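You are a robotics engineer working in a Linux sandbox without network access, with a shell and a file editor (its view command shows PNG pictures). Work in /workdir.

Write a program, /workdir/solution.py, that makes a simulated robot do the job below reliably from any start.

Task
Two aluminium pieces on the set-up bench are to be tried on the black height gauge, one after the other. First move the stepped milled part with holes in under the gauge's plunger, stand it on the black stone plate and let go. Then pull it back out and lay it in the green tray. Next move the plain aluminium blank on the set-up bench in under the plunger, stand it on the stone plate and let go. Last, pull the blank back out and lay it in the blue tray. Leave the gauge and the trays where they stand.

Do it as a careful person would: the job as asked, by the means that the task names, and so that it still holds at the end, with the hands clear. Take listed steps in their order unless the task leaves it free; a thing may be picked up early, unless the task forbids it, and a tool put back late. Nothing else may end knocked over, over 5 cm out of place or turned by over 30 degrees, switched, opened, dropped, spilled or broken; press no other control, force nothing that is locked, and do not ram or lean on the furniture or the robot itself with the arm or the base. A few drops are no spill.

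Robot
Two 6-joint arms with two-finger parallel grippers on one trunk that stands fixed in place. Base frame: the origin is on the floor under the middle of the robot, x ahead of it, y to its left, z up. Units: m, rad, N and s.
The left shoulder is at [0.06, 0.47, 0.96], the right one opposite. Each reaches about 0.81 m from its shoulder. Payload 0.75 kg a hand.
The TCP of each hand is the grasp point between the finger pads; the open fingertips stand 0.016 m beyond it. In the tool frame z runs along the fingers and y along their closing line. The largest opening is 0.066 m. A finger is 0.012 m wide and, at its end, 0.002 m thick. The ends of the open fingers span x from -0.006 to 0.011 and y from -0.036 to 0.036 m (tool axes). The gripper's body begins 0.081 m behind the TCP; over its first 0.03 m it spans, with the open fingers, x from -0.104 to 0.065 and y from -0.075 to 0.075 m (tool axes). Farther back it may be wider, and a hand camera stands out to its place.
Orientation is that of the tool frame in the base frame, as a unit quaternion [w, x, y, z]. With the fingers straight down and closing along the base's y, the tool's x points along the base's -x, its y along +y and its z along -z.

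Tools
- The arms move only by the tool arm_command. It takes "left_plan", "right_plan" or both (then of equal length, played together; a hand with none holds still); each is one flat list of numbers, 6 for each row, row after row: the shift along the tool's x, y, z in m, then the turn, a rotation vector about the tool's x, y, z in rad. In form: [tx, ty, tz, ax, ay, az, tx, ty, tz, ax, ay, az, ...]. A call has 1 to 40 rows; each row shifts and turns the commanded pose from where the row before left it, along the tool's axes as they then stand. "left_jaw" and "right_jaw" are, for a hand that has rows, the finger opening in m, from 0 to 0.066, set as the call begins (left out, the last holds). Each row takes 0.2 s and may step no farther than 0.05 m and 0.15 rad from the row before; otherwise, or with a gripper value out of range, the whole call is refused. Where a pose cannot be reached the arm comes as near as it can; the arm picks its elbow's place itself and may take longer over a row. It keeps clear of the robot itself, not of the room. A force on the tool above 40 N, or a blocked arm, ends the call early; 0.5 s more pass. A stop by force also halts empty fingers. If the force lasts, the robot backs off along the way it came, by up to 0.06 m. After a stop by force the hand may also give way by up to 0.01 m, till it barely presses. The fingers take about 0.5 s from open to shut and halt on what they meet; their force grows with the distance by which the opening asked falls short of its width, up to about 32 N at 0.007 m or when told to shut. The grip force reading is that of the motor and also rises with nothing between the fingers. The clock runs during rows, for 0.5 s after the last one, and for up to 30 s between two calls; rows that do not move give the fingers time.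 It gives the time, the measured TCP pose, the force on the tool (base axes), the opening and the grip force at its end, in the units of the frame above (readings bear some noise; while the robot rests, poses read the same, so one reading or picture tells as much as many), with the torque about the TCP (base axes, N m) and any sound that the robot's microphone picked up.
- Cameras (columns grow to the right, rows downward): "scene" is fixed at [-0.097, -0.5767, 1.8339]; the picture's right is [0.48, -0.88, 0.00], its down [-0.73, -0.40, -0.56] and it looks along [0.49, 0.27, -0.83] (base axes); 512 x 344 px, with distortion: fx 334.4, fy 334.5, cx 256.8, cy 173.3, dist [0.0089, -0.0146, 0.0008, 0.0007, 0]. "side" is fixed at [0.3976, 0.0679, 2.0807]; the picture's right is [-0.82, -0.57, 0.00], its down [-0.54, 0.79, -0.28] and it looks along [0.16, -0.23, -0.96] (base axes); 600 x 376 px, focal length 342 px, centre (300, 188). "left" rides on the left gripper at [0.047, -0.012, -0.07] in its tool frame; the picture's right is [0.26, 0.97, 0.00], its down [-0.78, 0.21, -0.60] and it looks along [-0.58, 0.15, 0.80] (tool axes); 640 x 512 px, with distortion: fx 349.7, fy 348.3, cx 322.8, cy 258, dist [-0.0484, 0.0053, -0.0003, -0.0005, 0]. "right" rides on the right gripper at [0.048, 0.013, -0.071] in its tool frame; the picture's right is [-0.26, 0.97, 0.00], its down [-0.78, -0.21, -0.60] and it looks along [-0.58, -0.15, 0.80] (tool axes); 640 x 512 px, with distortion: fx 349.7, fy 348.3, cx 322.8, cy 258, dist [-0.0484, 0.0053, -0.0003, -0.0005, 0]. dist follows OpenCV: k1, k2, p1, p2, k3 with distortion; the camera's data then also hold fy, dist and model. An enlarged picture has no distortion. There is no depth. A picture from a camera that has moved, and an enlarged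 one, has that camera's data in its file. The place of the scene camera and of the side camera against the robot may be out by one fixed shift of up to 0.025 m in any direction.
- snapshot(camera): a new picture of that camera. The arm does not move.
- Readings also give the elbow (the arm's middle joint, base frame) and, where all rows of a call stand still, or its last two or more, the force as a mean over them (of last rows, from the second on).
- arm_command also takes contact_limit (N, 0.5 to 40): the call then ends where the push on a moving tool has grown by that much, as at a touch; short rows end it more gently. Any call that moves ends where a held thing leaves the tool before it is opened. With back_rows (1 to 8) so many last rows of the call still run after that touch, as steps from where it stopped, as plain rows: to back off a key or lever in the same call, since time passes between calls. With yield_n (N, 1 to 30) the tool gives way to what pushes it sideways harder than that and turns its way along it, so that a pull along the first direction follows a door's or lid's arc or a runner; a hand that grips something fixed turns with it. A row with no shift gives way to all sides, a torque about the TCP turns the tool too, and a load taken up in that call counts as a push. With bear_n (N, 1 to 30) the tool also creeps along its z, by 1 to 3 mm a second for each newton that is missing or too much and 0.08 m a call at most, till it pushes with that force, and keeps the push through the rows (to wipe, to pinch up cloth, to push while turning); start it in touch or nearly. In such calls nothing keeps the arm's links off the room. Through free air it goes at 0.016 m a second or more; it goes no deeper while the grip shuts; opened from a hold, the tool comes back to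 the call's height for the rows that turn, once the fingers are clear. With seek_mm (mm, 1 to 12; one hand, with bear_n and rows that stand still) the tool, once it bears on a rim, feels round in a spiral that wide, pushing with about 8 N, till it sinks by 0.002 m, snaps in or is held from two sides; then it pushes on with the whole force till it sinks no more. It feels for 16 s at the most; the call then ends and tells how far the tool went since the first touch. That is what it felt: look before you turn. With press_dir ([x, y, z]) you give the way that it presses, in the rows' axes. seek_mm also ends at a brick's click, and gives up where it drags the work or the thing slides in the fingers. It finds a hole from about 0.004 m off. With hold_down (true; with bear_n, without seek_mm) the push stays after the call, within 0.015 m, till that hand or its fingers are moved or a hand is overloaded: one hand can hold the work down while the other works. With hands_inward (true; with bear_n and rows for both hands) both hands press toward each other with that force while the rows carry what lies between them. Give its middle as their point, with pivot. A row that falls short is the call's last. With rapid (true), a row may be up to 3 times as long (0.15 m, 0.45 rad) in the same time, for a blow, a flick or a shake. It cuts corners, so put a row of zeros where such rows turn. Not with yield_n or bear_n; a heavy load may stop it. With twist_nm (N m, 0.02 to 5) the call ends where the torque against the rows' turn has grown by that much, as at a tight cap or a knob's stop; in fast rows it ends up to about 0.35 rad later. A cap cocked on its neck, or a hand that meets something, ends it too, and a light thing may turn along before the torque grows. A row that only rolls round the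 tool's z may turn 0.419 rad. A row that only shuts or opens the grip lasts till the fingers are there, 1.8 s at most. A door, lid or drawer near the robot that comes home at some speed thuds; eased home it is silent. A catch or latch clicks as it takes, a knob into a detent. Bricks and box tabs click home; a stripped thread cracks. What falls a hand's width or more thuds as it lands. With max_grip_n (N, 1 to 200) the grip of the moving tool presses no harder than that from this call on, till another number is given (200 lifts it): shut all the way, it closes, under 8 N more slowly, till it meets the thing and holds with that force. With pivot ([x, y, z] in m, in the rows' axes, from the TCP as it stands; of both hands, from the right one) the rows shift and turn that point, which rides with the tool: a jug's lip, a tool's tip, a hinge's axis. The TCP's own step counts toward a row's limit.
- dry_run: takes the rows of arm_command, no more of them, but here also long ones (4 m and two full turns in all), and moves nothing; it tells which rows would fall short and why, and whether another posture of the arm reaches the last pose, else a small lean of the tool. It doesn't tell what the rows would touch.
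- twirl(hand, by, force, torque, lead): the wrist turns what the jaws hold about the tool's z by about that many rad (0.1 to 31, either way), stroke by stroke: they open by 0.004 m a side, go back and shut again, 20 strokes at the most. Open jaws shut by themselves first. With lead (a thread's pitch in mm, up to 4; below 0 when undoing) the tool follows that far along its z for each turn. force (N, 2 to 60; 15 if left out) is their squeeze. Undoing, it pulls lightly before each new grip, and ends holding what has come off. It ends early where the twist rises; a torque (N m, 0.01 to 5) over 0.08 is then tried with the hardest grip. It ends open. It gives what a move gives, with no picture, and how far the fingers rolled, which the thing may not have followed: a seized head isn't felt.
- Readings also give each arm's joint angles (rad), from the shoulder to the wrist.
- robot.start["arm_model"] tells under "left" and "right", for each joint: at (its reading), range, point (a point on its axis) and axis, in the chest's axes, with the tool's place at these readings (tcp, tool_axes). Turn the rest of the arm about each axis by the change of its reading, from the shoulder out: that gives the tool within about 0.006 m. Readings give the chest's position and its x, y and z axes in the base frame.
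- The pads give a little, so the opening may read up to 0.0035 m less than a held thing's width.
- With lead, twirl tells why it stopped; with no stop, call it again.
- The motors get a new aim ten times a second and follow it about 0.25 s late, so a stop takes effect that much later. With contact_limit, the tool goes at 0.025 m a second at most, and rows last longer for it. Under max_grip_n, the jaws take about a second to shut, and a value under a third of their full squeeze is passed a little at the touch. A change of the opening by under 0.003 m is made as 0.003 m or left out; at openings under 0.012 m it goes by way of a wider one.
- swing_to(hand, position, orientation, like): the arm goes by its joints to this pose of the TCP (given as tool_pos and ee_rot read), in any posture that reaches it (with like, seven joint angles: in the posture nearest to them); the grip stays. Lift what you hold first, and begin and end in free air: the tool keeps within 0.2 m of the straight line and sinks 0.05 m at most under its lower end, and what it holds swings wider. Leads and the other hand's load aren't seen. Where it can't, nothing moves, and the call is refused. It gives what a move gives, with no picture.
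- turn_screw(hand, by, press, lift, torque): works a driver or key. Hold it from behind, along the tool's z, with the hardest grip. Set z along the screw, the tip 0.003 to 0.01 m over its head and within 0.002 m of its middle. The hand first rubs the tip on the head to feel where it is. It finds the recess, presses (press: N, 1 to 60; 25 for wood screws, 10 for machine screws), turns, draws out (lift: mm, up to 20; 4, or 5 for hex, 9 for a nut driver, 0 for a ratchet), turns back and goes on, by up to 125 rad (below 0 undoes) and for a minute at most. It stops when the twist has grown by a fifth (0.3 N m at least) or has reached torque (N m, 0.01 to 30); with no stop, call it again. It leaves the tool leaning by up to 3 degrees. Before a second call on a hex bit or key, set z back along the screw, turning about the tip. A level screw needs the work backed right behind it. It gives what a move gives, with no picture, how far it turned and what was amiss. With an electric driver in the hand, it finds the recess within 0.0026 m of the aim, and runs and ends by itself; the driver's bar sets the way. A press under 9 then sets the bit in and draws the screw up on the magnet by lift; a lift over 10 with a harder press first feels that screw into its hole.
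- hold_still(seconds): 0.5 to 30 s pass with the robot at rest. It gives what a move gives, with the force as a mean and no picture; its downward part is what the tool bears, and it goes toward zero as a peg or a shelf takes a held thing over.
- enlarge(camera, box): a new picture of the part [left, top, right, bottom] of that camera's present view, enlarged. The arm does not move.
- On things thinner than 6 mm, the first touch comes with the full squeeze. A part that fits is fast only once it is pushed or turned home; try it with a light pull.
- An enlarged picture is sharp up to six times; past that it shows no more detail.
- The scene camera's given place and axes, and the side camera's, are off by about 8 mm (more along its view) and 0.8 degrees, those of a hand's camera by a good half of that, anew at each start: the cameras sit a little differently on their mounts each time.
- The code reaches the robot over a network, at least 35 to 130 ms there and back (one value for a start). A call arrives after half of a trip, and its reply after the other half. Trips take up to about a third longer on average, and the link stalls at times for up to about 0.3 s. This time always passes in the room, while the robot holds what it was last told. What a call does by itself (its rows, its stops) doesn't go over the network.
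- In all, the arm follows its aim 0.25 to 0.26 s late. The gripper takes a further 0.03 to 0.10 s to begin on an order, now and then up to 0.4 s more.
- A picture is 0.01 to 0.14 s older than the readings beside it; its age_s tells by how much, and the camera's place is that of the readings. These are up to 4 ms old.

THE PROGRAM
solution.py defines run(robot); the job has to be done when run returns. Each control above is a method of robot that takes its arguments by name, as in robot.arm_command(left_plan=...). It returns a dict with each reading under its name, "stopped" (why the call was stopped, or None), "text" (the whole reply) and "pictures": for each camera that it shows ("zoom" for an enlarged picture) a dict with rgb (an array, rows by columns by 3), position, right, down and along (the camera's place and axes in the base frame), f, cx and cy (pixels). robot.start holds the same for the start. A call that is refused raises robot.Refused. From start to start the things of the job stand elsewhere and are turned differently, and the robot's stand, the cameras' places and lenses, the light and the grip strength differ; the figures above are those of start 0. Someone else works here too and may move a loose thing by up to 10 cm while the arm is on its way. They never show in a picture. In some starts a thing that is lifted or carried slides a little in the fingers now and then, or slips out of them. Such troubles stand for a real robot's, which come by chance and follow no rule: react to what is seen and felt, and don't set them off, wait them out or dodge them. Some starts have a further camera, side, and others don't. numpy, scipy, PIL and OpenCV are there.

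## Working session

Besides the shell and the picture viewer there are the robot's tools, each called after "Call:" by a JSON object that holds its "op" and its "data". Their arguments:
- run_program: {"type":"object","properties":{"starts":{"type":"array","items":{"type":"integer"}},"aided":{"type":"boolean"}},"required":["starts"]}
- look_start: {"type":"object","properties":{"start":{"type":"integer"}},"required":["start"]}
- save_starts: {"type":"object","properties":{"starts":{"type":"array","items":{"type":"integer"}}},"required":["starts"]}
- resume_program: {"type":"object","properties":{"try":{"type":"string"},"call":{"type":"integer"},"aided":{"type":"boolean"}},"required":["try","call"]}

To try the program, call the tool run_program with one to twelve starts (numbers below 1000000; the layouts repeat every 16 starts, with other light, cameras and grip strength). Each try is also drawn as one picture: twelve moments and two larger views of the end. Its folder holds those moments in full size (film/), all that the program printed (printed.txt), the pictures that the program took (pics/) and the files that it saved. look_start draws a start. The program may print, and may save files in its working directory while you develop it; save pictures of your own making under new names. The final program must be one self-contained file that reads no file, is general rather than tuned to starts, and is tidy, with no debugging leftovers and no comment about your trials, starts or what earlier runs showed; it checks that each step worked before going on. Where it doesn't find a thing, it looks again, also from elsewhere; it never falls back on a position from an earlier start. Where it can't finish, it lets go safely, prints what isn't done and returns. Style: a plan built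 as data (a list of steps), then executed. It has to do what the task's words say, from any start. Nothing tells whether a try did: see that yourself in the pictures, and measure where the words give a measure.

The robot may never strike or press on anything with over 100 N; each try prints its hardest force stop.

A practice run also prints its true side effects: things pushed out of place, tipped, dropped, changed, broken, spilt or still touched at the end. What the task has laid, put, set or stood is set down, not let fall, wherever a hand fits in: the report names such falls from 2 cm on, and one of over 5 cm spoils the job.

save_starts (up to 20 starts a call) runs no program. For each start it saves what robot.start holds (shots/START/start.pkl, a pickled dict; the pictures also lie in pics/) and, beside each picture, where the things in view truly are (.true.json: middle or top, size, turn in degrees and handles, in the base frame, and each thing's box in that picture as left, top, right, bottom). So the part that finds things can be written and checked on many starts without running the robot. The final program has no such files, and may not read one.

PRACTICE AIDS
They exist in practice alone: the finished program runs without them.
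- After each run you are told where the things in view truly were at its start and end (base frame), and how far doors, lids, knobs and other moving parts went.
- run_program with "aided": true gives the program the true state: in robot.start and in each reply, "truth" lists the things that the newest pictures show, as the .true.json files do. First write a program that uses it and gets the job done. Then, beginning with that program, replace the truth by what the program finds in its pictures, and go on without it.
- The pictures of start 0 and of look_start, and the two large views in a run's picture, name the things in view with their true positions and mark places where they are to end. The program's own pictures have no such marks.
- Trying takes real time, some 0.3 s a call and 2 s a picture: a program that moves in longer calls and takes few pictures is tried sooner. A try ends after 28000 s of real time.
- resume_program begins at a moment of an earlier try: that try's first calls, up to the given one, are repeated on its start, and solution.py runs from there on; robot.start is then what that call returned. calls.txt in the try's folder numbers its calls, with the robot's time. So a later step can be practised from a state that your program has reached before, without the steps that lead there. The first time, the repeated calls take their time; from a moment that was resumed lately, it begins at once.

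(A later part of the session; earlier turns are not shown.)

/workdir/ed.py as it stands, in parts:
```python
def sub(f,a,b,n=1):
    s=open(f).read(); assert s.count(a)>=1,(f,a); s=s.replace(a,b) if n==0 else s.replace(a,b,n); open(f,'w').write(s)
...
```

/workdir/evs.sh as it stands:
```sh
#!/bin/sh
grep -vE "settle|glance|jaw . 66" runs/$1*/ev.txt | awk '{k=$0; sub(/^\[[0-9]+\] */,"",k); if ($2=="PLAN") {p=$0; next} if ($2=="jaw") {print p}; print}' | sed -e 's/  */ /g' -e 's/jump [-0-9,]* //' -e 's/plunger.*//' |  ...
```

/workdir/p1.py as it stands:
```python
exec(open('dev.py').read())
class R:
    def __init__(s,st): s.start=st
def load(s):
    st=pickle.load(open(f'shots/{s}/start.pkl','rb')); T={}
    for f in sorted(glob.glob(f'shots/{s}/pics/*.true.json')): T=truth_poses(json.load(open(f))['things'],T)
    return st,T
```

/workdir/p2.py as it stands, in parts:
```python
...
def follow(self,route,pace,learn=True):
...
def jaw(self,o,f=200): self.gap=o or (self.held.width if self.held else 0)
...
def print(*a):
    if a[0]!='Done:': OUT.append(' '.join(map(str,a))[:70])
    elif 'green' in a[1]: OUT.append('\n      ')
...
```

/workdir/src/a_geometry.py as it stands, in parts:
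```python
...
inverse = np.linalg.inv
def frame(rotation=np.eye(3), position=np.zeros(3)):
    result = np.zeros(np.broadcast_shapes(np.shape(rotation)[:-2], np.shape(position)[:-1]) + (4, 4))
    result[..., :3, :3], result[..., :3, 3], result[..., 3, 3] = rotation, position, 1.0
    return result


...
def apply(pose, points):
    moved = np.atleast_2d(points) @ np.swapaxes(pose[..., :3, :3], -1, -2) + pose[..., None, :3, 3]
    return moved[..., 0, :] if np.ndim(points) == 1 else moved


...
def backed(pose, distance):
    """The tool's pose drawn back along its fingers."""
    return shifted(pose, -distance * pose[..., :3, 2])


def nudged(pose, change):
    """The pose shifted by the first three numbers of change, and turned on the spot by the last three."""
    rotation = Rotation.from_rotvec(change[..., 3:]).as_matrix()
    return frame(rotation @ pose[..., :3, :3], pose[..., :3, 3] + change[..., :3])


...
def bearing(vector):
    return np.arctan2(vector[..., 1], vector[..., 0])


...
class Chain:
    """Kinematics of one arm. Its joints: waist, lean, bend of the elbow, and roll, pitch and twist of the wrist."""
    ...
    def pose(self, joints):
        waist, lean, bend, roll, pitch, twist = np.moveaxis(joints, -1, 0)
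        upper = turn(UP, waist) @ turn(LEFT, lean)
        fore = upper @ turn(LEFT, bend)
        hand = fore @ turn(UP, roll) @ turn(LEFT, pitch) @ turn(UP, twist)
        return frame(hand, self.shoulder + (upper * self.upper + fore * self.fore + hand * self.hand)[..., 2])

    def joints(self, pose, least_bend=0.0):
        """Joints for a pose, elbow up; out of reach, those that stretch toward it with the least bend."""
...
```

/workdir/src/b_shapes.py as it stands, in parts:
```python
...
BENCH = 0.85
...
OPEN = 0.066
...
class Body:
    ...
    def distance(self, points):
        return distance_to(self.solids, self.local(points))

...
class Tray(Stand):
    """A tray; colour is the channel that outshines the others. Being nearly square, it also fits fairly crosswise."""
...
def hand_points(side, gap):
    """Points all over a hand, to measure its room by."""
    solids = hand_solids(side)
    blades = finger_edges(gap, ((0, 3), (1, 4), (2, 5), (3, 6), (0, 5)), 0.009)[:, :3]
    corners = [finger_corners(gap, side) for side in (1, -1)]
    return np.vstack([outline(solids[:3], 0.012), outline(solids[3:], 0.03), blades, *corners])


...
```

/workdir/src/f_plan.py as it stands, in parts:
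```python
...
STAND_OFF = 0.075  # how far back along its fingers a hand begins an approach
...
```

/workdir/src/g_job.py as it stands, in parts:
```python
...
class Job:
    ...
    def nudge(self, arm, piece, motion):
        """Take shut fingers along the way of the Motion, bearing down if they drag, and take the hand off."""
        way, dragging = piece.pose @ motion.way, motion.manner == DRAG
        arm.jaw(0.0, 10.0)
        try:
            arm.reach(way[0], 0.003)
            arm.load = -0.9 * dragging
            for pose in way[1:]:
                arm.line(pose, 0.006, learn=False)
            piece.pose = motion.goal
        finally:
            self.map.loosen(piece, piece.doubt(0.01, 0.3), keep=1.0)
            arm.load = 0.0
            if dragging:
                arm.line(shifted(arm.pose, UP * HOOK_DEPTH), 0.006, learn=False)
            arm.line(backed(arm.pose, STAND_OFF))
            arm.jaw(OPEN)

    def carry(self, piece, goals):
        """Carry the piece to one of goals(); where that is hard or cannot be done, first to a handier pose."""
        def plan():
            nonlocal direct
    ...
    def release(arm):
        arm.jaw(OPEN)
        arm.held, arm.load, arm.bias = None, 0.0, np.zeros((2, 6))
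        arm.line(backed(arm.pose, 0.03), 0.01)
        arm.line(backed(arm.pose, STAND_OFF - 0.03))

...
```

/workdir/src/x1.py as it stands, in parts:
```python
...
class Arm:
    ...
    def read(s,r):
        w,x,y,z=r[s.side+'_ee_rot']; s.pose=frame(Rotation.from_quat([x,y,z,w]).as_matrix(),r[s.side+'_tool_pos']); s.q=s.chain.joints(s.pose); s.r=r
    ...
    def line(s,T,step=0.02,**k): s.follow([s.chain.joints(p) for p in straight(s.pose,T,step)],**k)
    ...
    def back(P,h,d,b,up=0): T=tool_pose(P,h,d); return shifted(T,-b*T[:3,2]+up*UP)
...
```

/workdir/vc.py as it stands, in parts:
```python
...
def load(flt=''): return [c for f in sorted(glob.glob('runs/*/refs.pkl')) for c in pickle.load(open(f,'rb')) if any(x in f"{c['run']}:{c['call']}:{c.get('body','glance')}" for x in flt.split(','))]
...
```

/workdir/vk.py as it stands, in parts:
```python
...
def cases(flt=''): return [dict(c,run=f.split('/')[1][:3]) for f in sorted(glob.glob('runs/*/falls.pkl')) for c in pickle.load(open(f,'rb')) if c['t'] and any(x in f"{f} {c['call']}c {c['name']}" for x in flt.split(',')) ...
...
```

View /workdir/runs/045_start150/film.png

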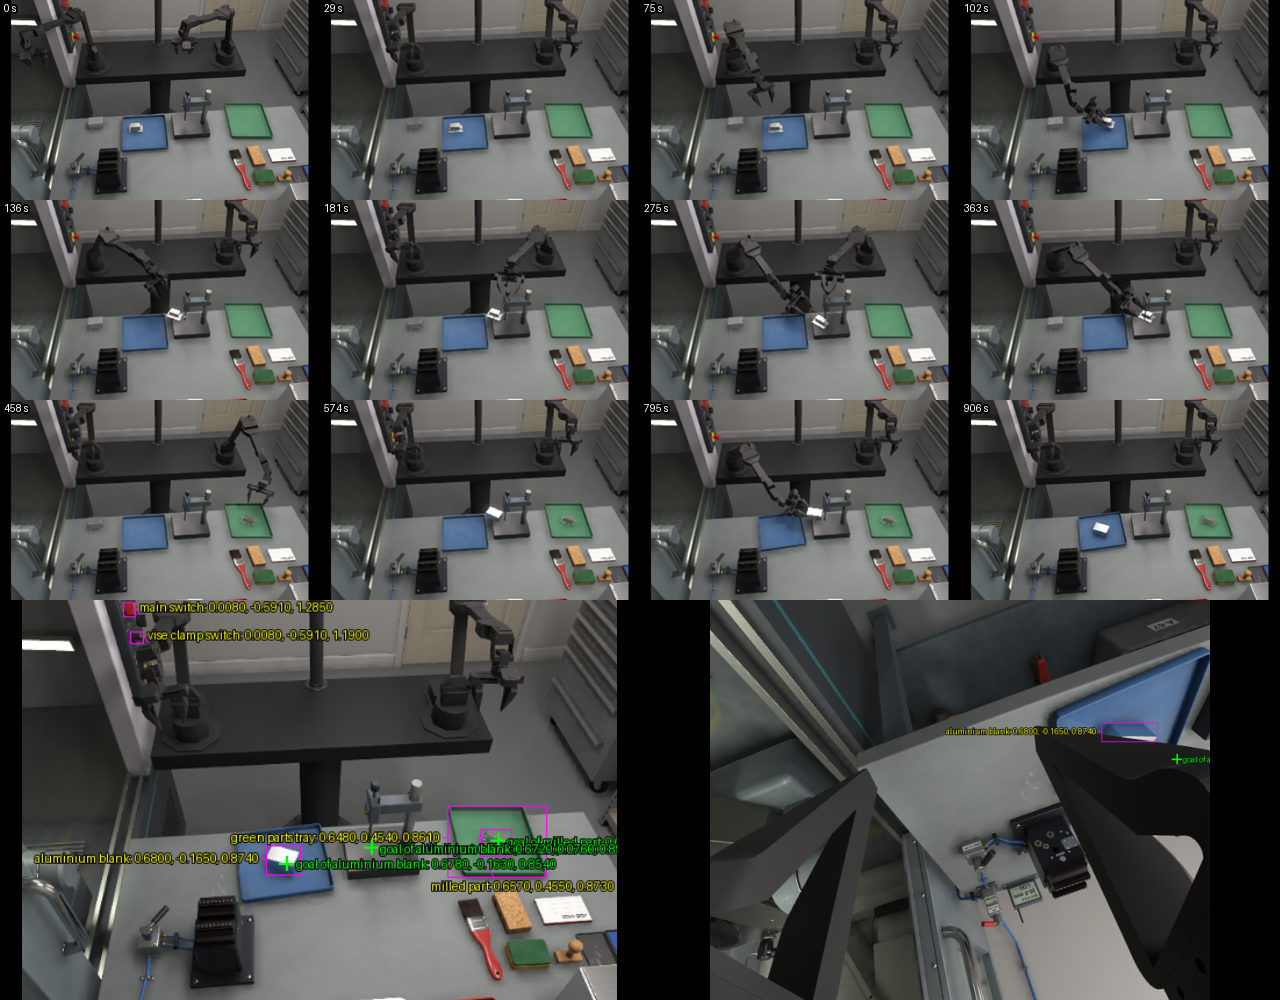

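```bash
cd /workdir; sh evs.sh 045_start150 | cut -c1-150 | head -32; cat src/z_dev.py | head -120 | cut -c1-220
```

```text
[6] Done: bring the arms to rest
[8] found blue tray q0.95 scene 
[10] found gauge q0.85 scene est 0,0;-0 
[15] found green tray q0.94 scene est -23,380;-5 
[26] found milled part q0.73 scene est -12,-279;89 
[27] found blank q0.77 scene est -65,-505;-88 
[27] Done: find the gauge, the trays and the pieces
[30] see r gauge q0.80 
[32] see r gauge q0.76 
[34] see r milled q0.69 est -11,-279;90 
[37] see r milled q0.61 est -11,-280;90 
[34] PLAN milled Cr P0 c26 d30/25 h-15 b6 ga(-60,-50;60)
[41] jaw r 28 33.1
[55] see r milled q0.73 est -64,-47;60 
[55] Done: stand the milled part on the stone plate
[59] see l gauge q0.82 
[61] see l gauge q0.82 
[63] see l gauge q0.84 
[66] see l gauge q0.87 
[55] PLAN milled Sr P24 c12 d16/16 h0 b22 ga(-12,-14;50)
[69] jaw l 23 11.9
[73] see r milled q0.70 est -62,-48;60 
[76] see r milled q0.71 est -63,-48;60 
[73] PLAN milled Sr P24 c12 d16/16 h0 b22 ga(-11,-14;50)
[79] jaw r 28 33.1
[91] STOP stopped in row 13 (left hand): the force on the tool passed its limit at 40 N (the readings are from after the {} [0.836]
[100] see r milled q0.62 est -10,-21;48 
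[100] Done: move the milled part in under the 
[102] see r milled q0.64 est -9,-21;47 
[108] see r milled q0.71 est -8,-20;47 
[102] PLAN milled Sr P0 c7 d21/21 h0 b22 ga(-52,22;53)
[113] jaw r 28 32.5


import pickle as _pk, traceback as _tb
_EV=[]; _CALLS=[]; _TRUTH={}
def _ev(*a): _EV.append(f'[{len(_CALLS)}] '+' '.join(map(str,a)))
def _f(v,k=1e3): return ','.join(f'{x*k:.0f}' for x in np.ravel(v))
def _tr(r):
    for t in reversed(r.get('truth') or []): _TRUTH[t['name']]=t
class _Rec:
    def __init__(s,r): s.r=r; s.start=r.start; s.Refused=r.Refused; _tr(r.start)
    def __getattr__(s,n):
        def call(**k):
            r=getattr(s.r,n)(**k); _CALLS.append((n,k,r)); _tr(r)
            if r.get('stopped') or any('reach' in x for x in r): _ev('STOP',str(r.get('stopped'))[:110],{x:r[x] for x in r if 'reach' in x},[r[s+'_joint angles'][3] for s in('right','left') if s+'_plan' in k or k.get('ha
            if 'sound' in r: _ev('SOUND',r['sound'])
            return r
        return call
def _wrap(cls,name,after):
    old=cls.__dict__[name]; static=isinstance(old,staticmethod); old=getattr(cls,name)
    def new(*a,**k):
        n=len(_CALLS); r=old(*a,**k); after(r,n,*a,**k); return r
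    setattr(cls,name,staticmethod(new) if static else new)
def _rel(body,M):
    t=_TRUTH.get({'blank':'aluminium blank'}.get(body.name,body.name)); g=_TRUTH.get('gauge plate')
    if not(t and g and 'centre' in t and M.bodies[1].pose is not None): return ''
    return f"true {_f(np.array(t['centre'][:2])-g['top'][:2])};{wrapped(t['yaw']+90,180):.0f} z{t['foot_top_z'][0]:.3f} tilt{t.get('tilt')}"
def _est(b,M): return f"est {_f((apply(b.pose,UP*getattr(b,'height',0)/2)-M.bodies[1].place)[:2])};{np.degrees(wrapped(b.yaw,np.pi)):.0f}"+(f' TILT{tilt_of(b.pose)/DEGREE:.0f}' if b.is_tilted else '') if M.bodies[1].pose
_sight=Map.sight; _FITS=[]
_wrap(Map,'learn',lambda r,n,M,fit:_FITS.append(fit))
def _s(M,view,body,radius,*x):
    a=view.eye; rel=inverse(body.pose)@a.pose; _FITS.clear(); ok=_sight(M,view,body,radius,*x)
    _ev('  see',a.side[0],body.name[:6],f'q{_FITS[-1].quality[body]:.2f}' if ok else 'FAIL','jump',_f((inverse(body.pose)@a.pose)[:3,3]-rel[:3,3]),_est(body,M) if isinstance(body,Piece) else '',_rel(body,M),'plunger %s'%
Map.sight=_s
_wrap(Job,'find',lambda r,n,J,b,p=None:_ev('found',b.name,f'q{_FITS[-1].quality[b]:.2f}',_FITS[-1].view.eye.__dict__.get('name','hand'),_est(b,J.map),_rel(b,J.map)))
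_wrap(Arm,'settle',lambda r,n,a,pose,tolerance=0,tries=0:_ev('    settle',a.side[0],len(_CALLS)-n,'err',_f(difference(a.pose,pose)[:3]),'bend %.2f pitch %.2f'%(a.joints[2],a.joints[4]),'F',_f(_CALLS[-1][2].get(a.side+'_w
_wrap(Arm,'jaw',lambda r,n,a,o,f=0:_ev('   jaw',a.side[0],_f(a.gap),_CALLS[-1][2][a.side+'_gripper_force']))
def _desc(m,J):
    dip=lambda P: np.degrees(np.arcsin(-P[2,2])); g=m.goal[:3,3]; ref=min([J.gauge,J.things['green tray'],J.things['blue tray']],key=lambda b:np.linalg.norm(b.place-g))
    return f"{'W' if len(m.way)>3 else dict(lift='C',slide='S',drag='D',push='U')[m.manner]}{m.arm.side[0]} P{m.rise*1e3:.0f} c{m.cost:.0f} d{dip(m.hold):.0f}/{dip(m.way[-1]):.0f} h{np.degrees(wrapped(bearing(m.hold[:,2]
_mv=Job.move
def _m(J,piece,plan):
    last=[None]
    def p():
        m=plan(); d=_desc(m,J) if m.arm else 'none'
        _ev('PLAN',piece.name[:6],d); return m
    return _mv(J,piece,p)
Job.move=_m
_gl=Job.glance
def _g(J,a):
    p=a.pose; _FITS.clear(); _gl(J,a); _ev('  glance',f'q{_FITS[-1].overall:.2f} jump '+_f((a.pose-p)[:3,3]) if _FITS else 'none',_rel(a.held.body,J.map),'est',_f((a.pose@inverse(a.held.hold))[:3,3]-J.gauge.place))
Job.glance=_g
_wrap(Job,'nudge',lambda r,n,J,a,p,m:_ev('DRAGGED',_est(p,J.map)))
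_print=print
def print(*a):
    _ev(*a)
    if a[0]!='Done:': _print(*a)
_STATES={}; _CASES=[]; _RESUME=None; _UNTIL=99
import io as _io
def _dump(o):
    class P(_pk.Pickler):
        def persistent_id(s,x):
            if type(x).__name__=='_Rec': return 'robot'
            if isinstance(x,type) and globals().get(x.__name__) is x and x.__module__==Job.__module__: return x.__name__
    f=_io.BytesIO(); P(f).dump(o); return f.getvalue()
def _load(b,robot):
    class U(_pk.Unpickler):
        def persistent_load(s,x): return robot if x=='robot' else globals()[x]
    return U(_io.BytesIO(b)).load()
_hv=Job.hand_view
def _h(J,arm):
    v=_hv(J,arm); M=J.map; pl=M.placed()
    _CASES.append(dict(call=len(_CALLS),side=arm.side,pose=v.pose,mount=arm.mount,gap=arm.gap,joints=arm.joints,errors=arm.errors,prior=M.prior(v,pl)[1],placed={b.name:p for b,p in pl.items()},
        held=arm.held and (arm.held.body.name,arm.held.hold),screens=[(b.name,p) for b,p in v.screens.items()])); return v
Job.hand_view=_h
_s0=Map.sight
def _s1(M,view,body,radius,*x):
    ok=_s0(M,view,body,radius,*x)
    if _CASES: _CASES[-1].update(body=body.name,radius=radius,ok=ok,after=(view.eye.pose@view.eye.mount,body.pose))
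    return ok
Map.sight=_s1
_sf=Map.search_fallen; _FALLS=[]; _CHEAT=False
def _sf1(M,looks,piece,radius):
    t=_TRUTH.get({'blank':'aluminium blank'}.get(piece.name,piece.name)); old=Map.tumbled; centre=t and np.array(t['centre'])-_TRUTH['gauge plate']['top']+UP*.04+M.bodies[1].place
    _FALLS.append(dict(call=len(_CALLS),name=piece.name,guess=piece.pose,placed={b.name:p for b,p in M.placed().items()},t=t,centre=centre,
        looks=[({k:x for k,x in v.__dict__.items() if k not in('eye','screens')},v.eye.__dict__.get('name',v.eye.__dict__.get('side')),pr,cam) for v,pr,cam in looks]))
    _pk.dump(_FALLS,open('falls.pkl','wb'))
    if _CHEAT:
        a,b=combinations(span(0,355,5)*DEGREE,span(0,175,5)*DEGREE)
        Map.tumbled=lambda *x: frame(turn(UP,a)@turn(AHEAD,t['tilt']*DEGREE)@turn(UP,b),centre)@frame(position=-UP*piece.height/2)
    ok=_sf(M,looks,piece,radius); Map.tumbled=old; _ev('FALLEN',ok,len(looks),_est(piece,M),_rel(piece,M)); return ok
Map.search_fallen=_sf1
def _step(i,step):
    def act(J,*a):
        if i>_UNTIL: raise SystemExit
        if i not in _STATES: _STATES[i]=(len(_CALLS),_dump(J))
        return step.action(J,*a)
    return step._replace(action=act)
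PLAN[:]=[_step(i,s) for i,s in enumerate(PLAN)]
_run=run
def run(robot):
    global Job
    try:
        rec=_Rec(robot)
        if _RESUME:
            n,b=_pk.load(open(_RESUME[0]+'/states.pkl','rb'))[_RESUME[1]]; J=_load(b,rec); _CALLS.extend([('old',{},{})]*n); del PLAN[:_RESUME[1]]
            for b,new in zip(J.map.bodies,(Tray("blue tray",2),Gauge(),Tray("green tray",1),milled_part(),blank())): b.__dict__.update({**new.__dict__,'pose':b.pose})
            Job.__new__=staticmethod(lambda c,r:J); Job.__init__=lambda s,r:None
        _run(rec)
    except SystemExit: pass
    except Exception: _ev(_tb.format_exc()); _print(_tb.format_exc()[-600:])
    finally:
        if type(robot).__name__!='Replay':
            open('ev.txt','w').write('\n'.join(_EV)+'\n'); _pk.dump((robot.start,_CALLS),open('calls.pkl','wb')); _pk.dump(_STATES,open('states.pkl','wb')); _pk.dump(_CASES,open('cases.pkl','wb'))
```

```bash
cd /workdir; cat pv.py | head -20 | cut -c1-200; cat cl.py | head -20 | cut -c1-220; sed -n 205,270p runs/045_start150/calls.txt | cut -c1-80 | awk '{printf "%s | ", $0} END {print ""}' | cut -c1-2500
```

```text
# pv.py RUN cols width call... : raw pictures by call number
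import cv2,sys,glob,pickle,numpy as np
st,calls=pickle.load(open(glob.glob(f'runs/{sys.argv[1]}*')[0]+'/calls.pkl','rb')); cols,w=int(sys.argv[2]),int(sys.argv[3]); ims=[]
for a in sys.argv[4:]:
    for name,p in calls[int(a)-1][2]['pictures'].items():
        im=p['rgb'][:,:,::-1]
        if name in('left','right'): im=im[::-1,::-1]
        h=int(w*.8); k=min(w/im.shape[1],h/im.shape[0]); im=cv2.resize(im,None,fx=k,fy=k,interpolation=cv2.INTER_AREA if k<1 else cv2.INTER_CUBIC)
        o=np.zeros((h,w,3),np.uint8); o[:im.shape[0],:im.shape[1]]=im[:h,:w]; cv2.putText(o,a+' '+name,(4,16),0,.55,(0,255,255),1); ims.append(o)
while len(ims)%cols: ims.append(ims[0]*0)
cv2.imwrite('v/a.png',np.vstack([np.hstack(ims[i:i+cols]) for i in range(0,len(ims),cols)]))
# cl.py RUN from to side : readings per call
import pickle,glob,sys,numpy as np
np.set_printoptions(precision=2,suppress=True,linewidth=200)
s,c=pickle.load(open(glob.glob(f'runs/{sys.argv[1]}*')[0]+'/calls.pkl','rb')); sd=sys.argv[4] if len(sys.argv)>4 else 'right'
for i in range(int(sys.argv[2])-1,int(sys.argv[3])):
    n,k,r=c[i]
    if sd+'_tool_pos' in r: print(i+1,n[:5],len(k.get(sd+'_plan',[]))//6,(np.array(r[sd+'_tool_pos'])*1e3).round().astype(int),'q',np.array(r[sd+'_joint angles'])[[0,1,3,4,5,6]],'F',np.round(r[sd+'_wrist_force']).astype(
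    else: print(i+1,n)
205 625.5 s arm_command | 206 627.4 s arm_command | 207 627.5 s snapshot | 208 636.0 s arm_command | 209 639.2 s arm_command | 210 641.4 s arm_command | 211 641.5 s snapshot | 212 644.1 s arm_command | 213 645.8 s arm_command | 214 649.8 s arm_command | 215 651.6 s arm_command | 216 653.0 s arm_command | 217 654.4 s arm_command | 218 656.2 s arm_command | 219 657.8 s arm_command | 220 666.4 s arm_command | 221 666.5 s snapshot | 222 669.2 s arm_command | 223 677.8 s arm_command | 224 682.6 s arm_command | 225 684.3 s arm_command | 226 685.7 s arm_command | 227 687.5 s arm_command | 228 689.5 s arm_command | 229 691.1 s arm_command | 230 699.8 s arm_command | 231 701.0 s arm_command | 232 706.8 s arm_command | 233 709.6 s arm_command | 234 711.2 s arm_command | 235 717.0 s arm_command | 236 721.8 s arm_command | 237 730.5 s arm_command | 238 732.1 s arm_command | 239 738.5 s arm_command | 240 738.6 s snapshot | 241 740.9 s arm_command | 242 741.0 s snapshot | 243 748.1 s arm_command | 244 752.9 s arm_command | 245 755.1 s arm_command | 246 755.2 s snapshot | 247 758.2 s arm_command | 248 760.0 s arm_command | 249 768.0 s arm_command | 250 769.5 s arm_command | 251 771.1 s arm_command | 252 779.7 s arm_command | 253 784.7 s arm_command | 254 784.8 s snapshot | 255 786.6 s arm_command | 256 792.1 s arm_command | 257 793.5 s arm_command | 258 795.1 s arm_command | 259 796.5 s arm_command | 260 798.1 s arm_command | 261 799.7 s arm_command | 262 804.4 s arm_command | 263 808.4 s arm_command | 264 815.4 s arm_command | 265 815.5 s snapshot | 266 819.7 s arm_command | 267 819.8 s snapshot | 268 831.2 s arm_command | 269 831.3 s snapshot | 270 844.2 s arm_command | 
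```

```bash
cd /workdir; cat > q1.py <<'EOF'
# hand clearance from trays at the end of each arm call (by the map's estimate)
import sys,glob,pickle,numpy as np
src=''.join(open(f).read() for f in sorted(glob.glob('src/[a-w]_*.py'))); exec(src)
for d in sorted(glob.glob(f'runs/{sys.argv[1]}*')):
    start,calls=pickle.load(open(d+'/calls.pkl','rb')); cases=pickle.load(open(d+'/cases.pkl','rb'))
    out=[]
    for i,(n,k,r) in enumerate(calls):
        if n!='arm_command' or 'right_plan' not in k: continue
        cs=[c for c in cases if c['side']=='right' and c['call']<=i+1]
        if not cs: continue
        c=cs[-1]; ch=Chain(start['arm_model']['right'],np.array(start['chest position']))
        j=ch.joints(frame(Rotation.from_quat(np.roll(r['right_ee_rot'],-1)).as_matrix(),r['right_tool_pos']))
        P=nudged(ch.pose(j+c['errors'][:6]),c['errors'][6:])
        t=Tray('b',2); t.pose=c['placed']['blue tray']
        pts=apply(P,hand_points('right',r['right_finger_gap'])); dd=t.distance(pts); dd=np.where(apply(inverse(P),pts)[:,2]<-0.05,dd,1)
        if dd.min()<0.006: out.append(f"{i+1}:{dd.min()*1e3:.0f}(d{np.degrees(np.arcsin(-P[2,2])):.0f},z{(pts[dd.argmin(),2]-BENCH)*1e3:.0f})")
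    print(d[5:],int(d.split('start')[1])%16,' '.join(out))
EOF
python q1.py 045 | cut -c1-600; python q1.py 042 | cut -c1-600
```

```text
045_start124 12 93:2(d17,z23) 94:2(d17,z23)
045_start125 13 
045_start128 0 
045_start129 1 
045_start134 6 
045_start135 7 
045_start136 8 84:6(d16,z27) 85:6(d16,z27) 86:5(d16,z26) 87:-2(d17,z15) 88:2(d17,z23)
045_start137 9 
045_start150 6 87:-1(d16,z19) 229:-3(d16,z17) 230:2(d17,z15) 231:3(d17,z16) 287:0(d31,z21)
045_start151 7 
045_start152 8 
045_start153 9 87:6(d16,z27) 88:5(d15,z26) 89:5(d15,z26) 108:6(d15,z27)
042_start114 2 
042_start115 3 
042_start116 4 
042_start117 5 
042_start118 6 
042_start119 7 
042_start120 8 96:-2(d20,z17) 97:5(d20,z26)
042_start121 9 106:0(d16,z21) 126:5(d16,z26) 128:4(d17,z25) 129:2(d16,z23)
042_start122 10 
042_start123 11 
042_start126 14 88:4(d22,z25)
042_start127 15 
```

```bash
cd /workdir; python cl.py 045_start150 216 233 | cut -c1-170;  python cl.py 045_start150 77 90 | cut -c1-170; python cl.py 045_start136 78 90 | cut -c1-170; python pv.py 045_start150 3 420 211 221 240 242 246 254
```

```text
216 arm_c 4 [560  36 908] q [ 0.68  0.86  1.17  1.8   0.41 -2.1 ] F [16 15 -8] T [-0.32, -0.12, -0.33] g 0.0659  
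217 arm_c 4 [562  34 904] q [ 0.68  0.87  1.17  1.81  0.41 -2.09] F [-13 -11   5] T [-0.1, 0.0, -0.3] g 0.0659  
218 arm_c 6 [562  35 910] q [ 0.68  0.87  1.17  1.82  0.41 -2.08] F [ 3  2 -8] T [0.27, 0.08, 0.33] g 0.0659  
219 arm_c 4 [562  35 911] q [ 0.68  0.86  1.17  1.81  0.41 -2.08] F [ 0 -1 -2] T [0.2, 0.14, 0.27] g 0.0498  
220 arm_c 40 [587  56 908] q [ 0.68  1.    0.9   1.44  0.39 -1.69] F [-14 -14  11] T [0.24, 0.08, 0.52] g 0.0498  
221 snapshot
222 arm_c 9 [586  56 908] q [ 0.69  0.99  0.92  1.48  0.38 -1.73] F [19 15 -1] T [-0.04, 0.15, 0.54] g 0.0498  
223 arm_c 40 [610  71 906] q [ 0.69  1.16  0.58  1.02  0.41 -1.25] F [-16 -12  12] T [0.19, 0.21, 0.69] g 0.0498  
224 arm_c 21 [614  74 906] q [ 0.69  1.21  0.48  0.91  0.43 -1.13] F [-5 -3 12] T [-0.4, 0.48, 0.53] g 0.0498  
225 arm_c 5 [614  74 906] q [ 0.69  1.21  0.47  0.88  0.43 -1.1 ] F [13 10 -2] T [0.22, 0.21, 0.28] g 0.0498  
226 arm_c 4 [615  74 906] q [ 0.69  1.2   0.49  0.88  0.42 -1.1 ] F [17 10 -1] T [0.15, 0.42, 0.67] g 0.0498  
227 arm_c 6 [617  74 907] q [ 0.69  1.21  0.47  0.88  0.42 -1.1 ] F [-14  -6  13] T [-0.47, 0.58, 0.62] g 0.0498  
228 arm_c 7 [617  74 907] q [ 0.69  1.2   0.5   0.96  0.4  -1.17] F [ 7  4 10] T [-0.44, 0.56, 0.79] g 0.0498  
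229 arm_c 4 [618  71 891] q [ 0.69  1.23  0.49  0.94  0.4  -1.16] F [4 2 6] T [-0.7, 0.65, 0.48] g 0.0658  
230 arm_c 40 [597  52 891] q [ 0.68  1.04  0.86  1.39  0.36 -1.64] F [17 14 -9] T [-0.25, -0.11, -0.33] g 0.0658  
231 arm_c 3 [596  51 891] q [ 0.68  1.04  0.86  1.4   0.36 -1.66] F [17 14 -8] T [-0.18, -0.1, -0.25] g 0.0658  
232 arm_c 26 [571  17 902] q [ 0.65  0.86  1.19  1.77  0.42 -2.06] F [14 12 -8] T [-0.28, -0.08, -0.31] g 0.0658  
233 arm_c 0 [571  17 902] q [ 0.65  0.86  1.19  1.77  0.42 -2.06] F [12 10 -7] T [-0.23, -0.05, -0.3] g 0.0658  
77 arm_c 8 [545  16 916] q [ 0.65  0.79  1.28  1.77  0.51 -2.1 ] F [-12 -12   4] T [0.07, 0.04, 0.3] g 0.0659  
78 arm_c 18 [562  46 904] q [ 0.68  0.92  1.06  1.62  0.46 -1.93] F [-14 -14   5] T [0.21, 0.15, 0.34] g 0.0659  
79 arm_c 4 [562  47 903] q [ 0.68  0.93  1.06  1.62  0.46 -1.93] F [-13 -12   6] T [0.09, 0.14, 0.41] g 0.0275  
80 arm_c 31 [586  66 904] q [ 0.7   1.03  0.86  1.42  0.35 -1.68] F [-13 -12  11] T [-0.15, 0.15, 0.54] g 0.0275  
81 snapshot
82 arm_c 7 [585  65 904] q [ 0.7   1.02  0.87  1.47  0.35 -1.72] F [17 14 -9] T [-0.03, 0.18, 0.51] g 0.0275  
83 arm_c 40 [608  81 905] q [ 0.73  1.16  0.59  0.93  0.29 -1.13] F [-14 -10  12] T [0.06, 0.14, 0.57] g 0.0275  
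84 arm_c 19 [612  84 905] q [ 0.73  1.19  0.53  0.79  0.29 -0.99] F [-15  -8  12] T [-0.4, 0.52, 0.4] g 0.0275  
85 arm_c 5 [616  80 905] q [ 0.73  1.19  0.53  0.77  0.29 -0.96] F [-1 -1  1] T [-0.12, 0.29, 0.2] g 0.0275  
86 arm_c 8 [617  80 905] q [ 0.73  1.19  0.53  0.81  0.28 -1.  ] F [-6 -4 14] T [-0.47, 0.47, 0.55] g 0.0275  
87 arm_c 4 [615  80 891] q [ 0.73  1.21  0.53  0.82  0.28 -1.01] F [ 0 -1  6] T [-0.48, 0.38, 0.3] g 0.0659  
88 arm_c 40 [595  63 906] q [ 0.72  1.02  0.87  1.48  0.26 -1.69] F [ 14  13 -13] T [-0.15, -0.18, -0.42] g 0.0659  
89 arm_c 10 [594  61 907] q [ 0.72  1.01  0.9   1.52  0.26 -1.73] F [ 12  12 -13] T [-0.14, -0.13, -0.38] g 0.0659  
90 arm_c 29 [566  30 923] q [ 0.7   0.82  1.22  2.    0.31 -2.24] F [15 15 -8] T [-0.35, -0.02, -0.35] g 0.0659  
78 arm_c 8 [574 -31 939] q [ 0.57  0.73  1.4   2.07  0.55 -2.19] F [-14 -10   5] T [0.22, -0.03, 0.16] g 0.0658  
79 arm_c 16 [589  -1 929] q [ 0.6   0.84  1.22  1.99  0.49 -2.09] F [-14 -11   4] T [0.25, -0.02, 0.18] g 0.0658  
80 arm_c 4 [589  -1 928] q [ 0.6   0.84  1.22  1.98  0.49 -2.07] F [-10  -8   4] T [-0.08, -0.03, 0.13] g 0.0277  
81 arm_c 36 [612  18 927] q [ 0.59  0.96  0.96  1.68  0.5  -1.76] F [-17 -10   8] T [-0.18, 0.11, -0.18] g 0.0277  
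82 snapshot
83 arm_c 7 [611  16 928] q [ 0.59  0.95  0.98  1.72  0.5  -1.8 ] F [20 14 -6] T [-0.02, 0.03, 0.35] g 0.0277  
84 arm_c 40 [632  31 926] q [ 0.58  1.12  0.65  1.39  0.55 -1.44] F [-21 -13   9] T [-0.05, -0.02, -0.37] g 0.0277  
85 arm_c 11 [634  32 926] q [ 0.58  1.14  0.6   1.35  0.56 -1.4 ] F [-20 -12   8] T [-0.04, 0.01, -0.28] g 0.0277  
86 arm_c 5 [634  32 926] q [ 0.58  1.15  0.6   1.36  0.56 -1.41] F [-14  -8   9] T [0.25, -0.16, -0.14] g 0.0277  
87 arm_c 4 [634  32 913] q [ 0.58  1.16  0.6   1.35  0.56 -1.41] F [0 0 4] T [-0.1, -0.04, 0.05] g 0.0655  
88 arm_c 32 [622   6 922] q [ 0.56  1.    0.9   1.57  0.56 -1.67] F [ 23  16 -10] T [-0.16, -0.07, -0.22] g 0.0655  
89 arm_c 22 [605 -33 937] q [ 0.51  0.83  1.18  1.74  0.61 -1.89] F [20 13 -8] T [-0.2, -0.02, -0.29] g 0.0655  
90 arm_c 0 [605 -33 938] q [ 0.51  0.83  1.18  1.74  0.61 -1.89] F [16 10 -7] T [-0.19, -0.03, -0.2] g 0.0655  
```

View /workdir/v/a.png

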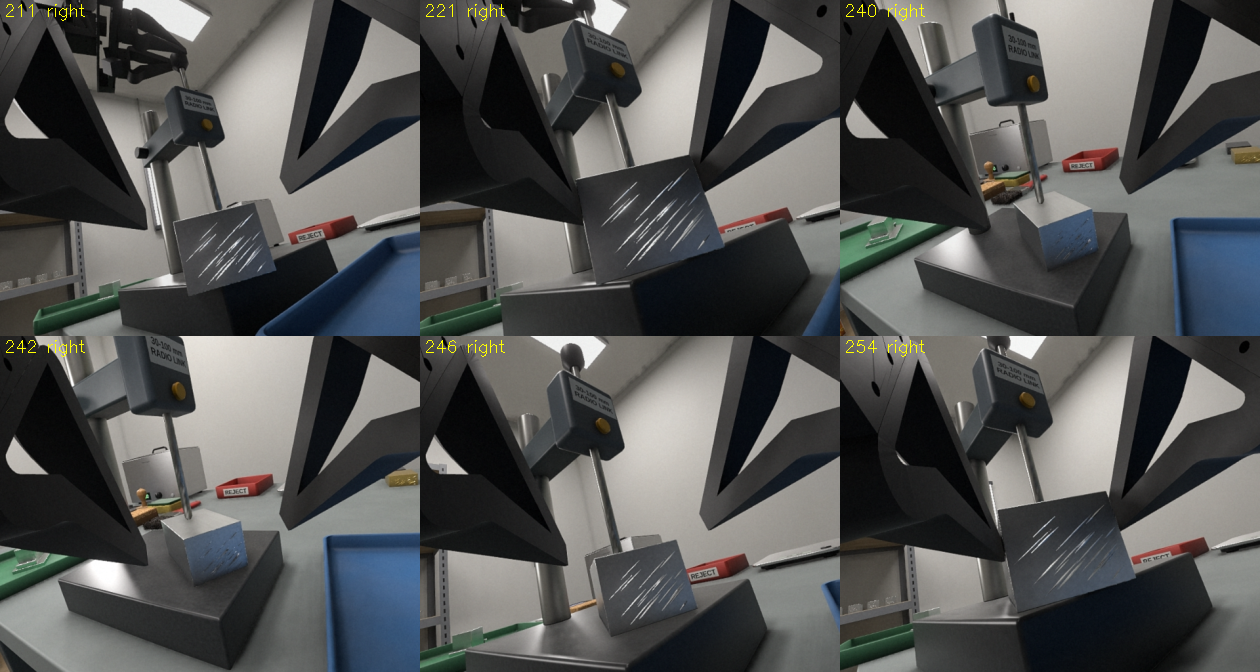

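```bash
cd /workdir; kill 12178; grep FAIL o1.txt | cut -c1-40; wc -l o1.txt; cat p20.py | cut -c1-240; cat p21.py | cut -c1-260; cat p2.py | cut -c1-260 | head -70; cat ed.py
```

```text
28 L6 b1 (23,54;59) FAIL [59s] - | - | S
29 L7 m2 (29,47;-18) FAIL [81s] - | Setb
38 L8 m0 (20,19;65) FAIL [59s] - | - | S
44 L6 m1 (28,-7;53) FAIL [52s] - | - | S
54 o1.txt
# p20.py Lm yaw... : skewed pinches
exec(open('p17.py').read().split("if __name__=='__main__':\n  L")[0])
def pinch(arm,p,ob):
    q,skew,dip,back,side=combinations(range(4),span(-55,55,5),span(18,42,3),span(-.005,.025,.005),span(-.012,.012,.004))
    pts=UP*(p.height-.011)-back[:,None]*level(q*np.pi/2)+side[:,None]*level(q*np.pi/2+skew*DEGREE+np.pi/2)
    G_=pad_pose(pts,q*np.pi/2+skew*DEGREE,dip*DEGREE); P=p.pose@G_
    half=np.where(q%2,p.width,p.length)/2; wide=np.where(q%2,p.length,p.width)/2
    deep=(half-back)*np.cos(skew*DEGREE)-wide*np.abs(np.sin(skew*DEGREE))+.005
    c=approach_effort(arm,P); c[deep<.004]=np.inf
    i=np.flatnonzero(np.isfinite(c))
    if not len(i): return None
    i=i[clearance(arm.points,P[i],ob)>.004]
    if not len(i): return None
    i=i[approach_room(arm,P[i],ob+[p])>.004]
    return np.abs(skew[i]).min() if len(i) else None
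if __name__=='__main__':
  arg=sys.argv[1]; L=int(arg[:-1]); st,T=load(L); J=Job(R(st)); J.get_ready(); J.survey(); g=J.gauge
  p=J.things[{'m':'milled part','b':'blank'}[arg[-1]]]; W=ways_of(J,p); ob=W[0][2]; rows={}
  for w in map(int,sys.argv[2:]):
    for x in (40,25,10,-5,-20):
        s=''
        for y in (60,45,30,15,0,-15,-30):
            p.pose=g.pose@upright((x/1e3,y/1e3,PLATE_TOP),w*DEGREE); t=''
            if p.distance(apply(g.pose,(0,.106,.043)))<.014 or abs(p.gap_to(g.place,p.pose))<.004: s+='     .'; continue
            for n,a,o in W:
                if grip_cost(a,p,p.pose,o)<25: t='o'; break
            if not t:
                for n,a,o in W:
                    k=pinch(a,p,o)
                    if k is not None: t=f'{n}{k:.0f}'; break
            s+=(('_' if p.gap_to(g.place,p.pose)<.004 else '')+(t or '#')).rjust(6)
        rows[x]=rows.get(x,'')+s+' |'
  _p(arg,sys.argv[2:],(g.place[:2]*1e3).round()); [_p(f'{x:4d}',r) for x,r in rows.items()]
# p21.py seed count : mock runs of one piece that gets shifted on the plate (anywhere free, also under a held plunger)
exec(open('p2.py').read().split("if __name__")[0])
_cn=Job.come_near; ST={}
def cn(self,arm,pose,body,looks=0):
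    if isinstance(body,Piece) and self.stands_on(body,self.gauge) and not ST['done']:
        ST['n']-=1
        if ST['n']<0:
            for k in range(2000):
                q=nudged(body.pose,np.r_[0,0,0,0,0,r2.normal()*.06]); q[:3,3]=apply(self.gauge.pose,(r2.uniform(-.03,.03),r2.uniform(-.02,.058),PLATE_TOP)); d=np.linalg.norm(q[:3,3]-body.place)
                if .03<d<.1 and (self.rise or body.gap_to(self.gauge.place,q)>.004) and distance_to(body.solids,apply(inverse(q),apply(self.gauge.pose,[(0,.106,.043)]))).min()>.014:
                    body.pose=q; ST['done']=f"{body.name[0]}{ST['k']} ({(q[0,3]-self.gauge.place[0])*1e3:.0f},{(q[1,3]-self.gauge.place[1])*1e3:.0f};{np.degrees(wrapped(body.yaw,np.pi)):.0f})"; OUT.clear(); return False
    return _cn(self,arm,pose,body,looks)
Job.come_near=cn
FULL=list(PLAN); import re
LS=[int(a) for a in sys.argv[3].split(',')] if len(sys.argv)>3 else list(range(16))
for seed in (range(int(sys.argv[1]),int(sys.argv[1])+int(sys.argv[2])) if sys.argv[2]!='-' else map(int,sys.argv[1].split(','))):
    r2=np.random.default_rng(seed); rng=np.random.default_rng(seed+1000); TRIES=4; L=LS[seed%len(LS)]; k=r2.choice([0,0,0,1,2]); m=r2.random()<.6; ST.update(n=k,k=k,done=None)
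    PLAN[:]=FULL[:2]+(FULL[2:6] if m else FULL[6:10])+FULL[10:]
    st,T=load(L); OUT.clear(); t=time.time(); run(R(st))
    txt=re.sub(r' d-?\d+/-?\d+ h-?\d+ b\d+| e[\d./]+ p[\d.]+| m\d+\w+| roll-?\d+','',' | '.join(OUT)).replace('\n','')
    _p(seed,'L%d'%L,ST['done'],'FAIL' if 'Not done' in txt else 'ok',f'[{time.time()-t:.0f}s]',txt[:190],flush=True)
exec(open('p1.py').read())
# kinematic mock: checks planning only
rng=np.random.default_rng(0); OUT=[]
def follow(self,route,pace,learn=True):
    route=np.vstack([self.joints,route]); P=self.pose_at(np.linspace(route[:-1],route[1:],8)).reshape(-1,4,4)
    if all(b.pose is not None for b in J.map.bodies):
        ob=[b for b in J.obstacles(self) if not isinstance(b,Piece)]
        pts=apply(P,hand_points(self.side,self.gap))
        for c,who in [(b.distance(pts).min(),b.name[:2]) for b in ob]+[(pts[...,2].min()-BENCH,'be')]:
            if c<J.low and not(self.held and self.held.body is J.gauge): J.low,J.who=c,who+('H' if self.held else '')
    if self.held and self.held.body is not J.gauge: J.bends+=list(route[:,2]); J.pitch=min(J.pitch,route[:,4].min())
    if not((route[1:]>Arm.LOW-.1)&(route[1:]<Arm.HIGH+.1)).all(): OUT.append(f'LIMIT{route.min(0)[3:].round(2)}{route.max(0)[3:].round(2)}')
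    self.joints=route[-1]
def jaw(self,o,f=200): self.gap=o or (self.held.width if self.held else 0)
Arm.follow=follow; Arm.jaw=jaw; Arm.anchor=lambda s:None; Arm.view=lambda s:type('V',(),{})()
Map.sight=lambda s,v,b,r,e=0:True; Job.glance=lambda s,a:None
def find(self,b,p=None): b.pose=T[b.name.split()[0]]; self.map.loosen(b,b.doubt(.1,.5))
Job.find=find
_mv=Job.move
def mv(self,piece,plan):
    m=_mv(self,piece,plan)
    dip=lambda P: np.degrees(np.arcsin(-P[2,2]))
    if m.arm:
        g=m.goal[:3,3]; ref=min([self.gauge,self.things['green tray'],self.things['blue tray']],key=lambda b:np.linalg.norm(b.place-g)); pad=(m.hold@PAD)[:3,3]
        OUT.append(f"{'W' if len(m.way)>3 else dict(lift='C',slide='S',drag='D',push='U')[m.manner]}{m.arm.side[0]} c{m.cost:.0f} d{dip(m.hold):.0f}/{dip(m.way[-1]):.0f} h{np.degrees(wrapped(bearing(m.hold[:,2]),np.pi)):.0f} b{np.hypot(*pad[:2])*1e3:.0f} ({(g-
    else: OUT.append('-')
    return m
Job.move=mv
_sd=Job.set_down
def sd(self,arm):
    p=arm.held.body; _sd(self,arm); p.pose=nudged(p.pose,rng.normal(size=6)*[.002,.002,0,0,0,.04]); b=self.bends; self.txt=f' m{self.low*1e3:.0f}{self.who} e{b[0]:.2f}/{min(b):.2f}/{b[-1]:.2f} p{self.pitch:.2f}'.replace('0.','.'); self.low=1; self.bends=[]; se
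Job.set_down=sd
_lp=Job.lift_plunger
def lp(self,r):
    _lp(self,r); OUT.append("P%d"%(r*1e3)); self.low=1
Job.lift_plunger=lp
_n=Job.nudge
def drag(self,arm,p,m):
    h=m.hold; _n(self,arm,p,m); a=arm.joints; under=p.gap_to(self.gauge.place,p.pose)<0
    for k in range(20):
        q=nudged(p.pose,rng.normal(size=6)*[.005,.005,0,0,0,.2])
        if p.gap_to(self.gauge.place,q)>.004 or under and p.gap_to(self.gauge.place,q)<0: p.pose=q; break
    self.txt=f' m{self.low*1e3:.0f}{self.who} roll{np.degrees(np.arcsin(h[2,1])):.0f}'; self.low=1
Job.nudge=drag
_i=Job.__init__
def init(self,r):
    global J; _i(self,r); J=self; self.low=1; self.bends=[]; self.pitch=9
Job.__init__=init
_p=print
def print(*a):
    if a[0]!='Done:': OUT.append(' '.join(map(str,a))[:70])
    elif 'green' in a[1]: OUT.append('\n      ')
if __name__=='__main__':
  for s in map(int,sys.argv[1:]):
    st,T=load(s); OUT.clear(); t=time.time(); run(R(st)); _p(s,f'[{time.time()-t:.0f}s]',' | '.join(OUT),flush=True)
def sub(f,a,b,n=1):
    s=open(f).read(); assert s.count(a)>=1,(f,a); s=s.replace(a,b) if n==0 else s.replace(a,b,n); open(f,'w').write(s)
def between(f,a,b,new):
    s=open(f).read(); i=s.index(a); j=s.index(b,i) if b else len(s); open(f,'w').write(s[:i]+new+s[j:])
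A,B,C,M,E_,F,G,Z=['src/'+n+'.py' for n in 'a_geometry b_shapes c_vision d_map e_arm f_plan g_job z_dev'.split()]
```

```bash
cd /workdir
python - <<'EOF'
from ed import *
sub(G,'''        arm.jaw(OPEN)
        arm.held, arm.load, arm.bias = None, 0.0, np.zeros((2, 6))
        arm.line(backed(arm.pose, 0.03), 0.01)
        arm.line(backed(arm.pose, STAND_OFF - 0.03))
''','''        """Stop bearing down, so that the hand does not sag; then open it and draw it back."""
        pose, arm.load, arm.bias = arm.pose, 0.0, np.zeros((2, 6))
        with suppress(Setback):
            arm.follow(arm.joints[None], 0.01, learn=False)
        arm.jaw(OPEN)
        arm.held = None
        arm.line(backed(pose, 0.03), 0.01)
        arm.line(backed(pose, STAND_OFF))
''')
EOF
cat p17.py | cut -c1-240; cat p1.py | cut -c1-240; python - <<'EOF'
exec(open('p1.py').read())
for L in range(16):
    st,T=load(L); print(L,{k:((v[:2,3]*1e3).round().astype(int).tolist(),round(float(np.degrees(bearing(v[:,0]))))) for k,v in T.items() if k in('gauge','blue','green')})
print(st['arm_model']['left']['range'])
EOF
```

```text
# p17.py LAYOUT m|b yaw : map of grips (l,r,H=held plunger), hooks (d) over the plate; _ = under plunger
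exec(open('p2.py').read().split("if __name__")[0])
def ways_of(J,p):
    g=J.gauge; ob=list(J.map.placed(but=p)); hold=plunger_hold(J.left,g,HIGH_RISE)
    return [(a.side[0],a,ob) for a in J.arms]+([('H',J.right,[g.lifted(HIGH_RISE),hand_body('left',KNOB_WIDTH,hold)])] if hold is not None else [])
def grip_cost(a,p,pose,o):
    gr,c=holds(a,p,pose,False,o)
    return (c+cramp(clearance(hand_points(a.side,p.width),pose@gr,o))).min() if len(c) else np.inf
if __name__=='__main__':
  L=int(sys.argv[1]); st,T=load(L); J=Job(R(st)); J.get_ready(); J.survey(); g=J.gauge
  p=J.things[{'m':'milled part','b':'blank'}[sys.argv[2]]]; W=ways_of(J,p); ob=W[0][2]; rows={}
  for w in map(int,sys.argv[3:]):
    for x in (40,25,10,-5,-20,-35):
        s=''
        for y in (60,45,30,15,0,-15,-30):
            p.pose=g.pose@upright((x/1e3,y/1e3,PLATE_TOP),w*DEGREE); t=''
            if p.distance(apply(g.pose,(0,.106,.043)))<.014: s+='    .'; continue
            for n,a,o in W:
                if grip_cost(a,p,p.pose,o)<25: t+=n
            if not t and any(hooks(a,p,ob)[1].min(initial=99)<25 for a in J.arms): t='d'
            s+=(('_' if p.gap_to(g.place,p.pose)<.004 else '')+(t or '#')).rjust(5)
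        rows[x]=rows.get(x,'')+s+' |'
  _p('L',L,sys.argv[2:],(g.place[:2]*1e3).round()); [_p(f'{x:4d}',r) for x,r in rows.items()]
exec(open('dev.py').read())
class R:
    def __init__(s,st): s.start=st
def load(s):
    st=pickle.load(open(f'shots/{s}/start.pkl','rb')); T={}
    for f in sorted(glob.glob(f'shots/{s}/pics/*.true.json')): T=truth_poses(json.load(open(f))['things'],T)
    return st,T
0 {'gauge': ([632, -175], 0), 'green': ([647, 144], -177), 'blue': ([652, -400], -90)}
1 {'gauge': ([620, -68], 0), 'green': ([604, 265], 84), 'blue': ([640, -293], -90)}
2 {'gauge': ([620, 7], 0), 'green': ([591, 435], 91), 'blue': ([640, -218], -90)}
3 {'gauge': ([620, 34], 0), 'green': ([609, 348], 175), 'blue': ([640, -191], -90)}
4 {'gauge': ([620, 9], 0), 'green': ([604, 413], -168), 'blue': ([640, -216], -90)}
5 {'gauge': ([569, -25], 0), 'green': ([599, 262], -88), 'blue': ([589, -250], -90)}
6 {'gauge': ([670, 77], 0), 'green': ([647, 454], 175), 'blue': ([690, -148], -90)}
7 {'gauge': ([638, 125], 0), 'green': ([658, 420], -90), 'blue': ([658, -100], -90)}
8 {'gauge': ([648, 75], 0), 'green': ([640, 417], 104), 'blue': ([668, -150], -90)}
9 {'gauge': ([654, 75], 0), 'green': ([609, 405], 81), 'blue': ([674, -150], -90)}
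10 {'gauge': ([620, -10], 0), 'green': ([640, 285], -90), 'blue': ([640, -235], -90)}
11 {'gauge': ([582, -25], 0), 'green': ([602, 270], -90), 'blue': ([602, -250], -90)}
12 {'gauge': ([588, 75], 0), 'green': ([611, 377], -94), 'blue': ([608, -150], -90)}
13 {'gauge': ([620, -38], 0), 'green': ([613, 316], 163), 'blue': ([640, -263], -90)}
14 {'gauge': ([620, 18], 0), 'green': ([606, 394], -175), 'blue': ([640, -207], -90)}
15 {'gauge': ([620, -31], 0), 'green': ([620, 332], 97), 'blue': ([640, -256], -90)}
[[-3.05433, 3.05433], [-1.81514, 1.22173], [0.0, 0.0], [0.03491, 3.10669], [-3.05433, 3.05433], [-1.8326, 2.19911], [-3.05433, 3.05433]]
```

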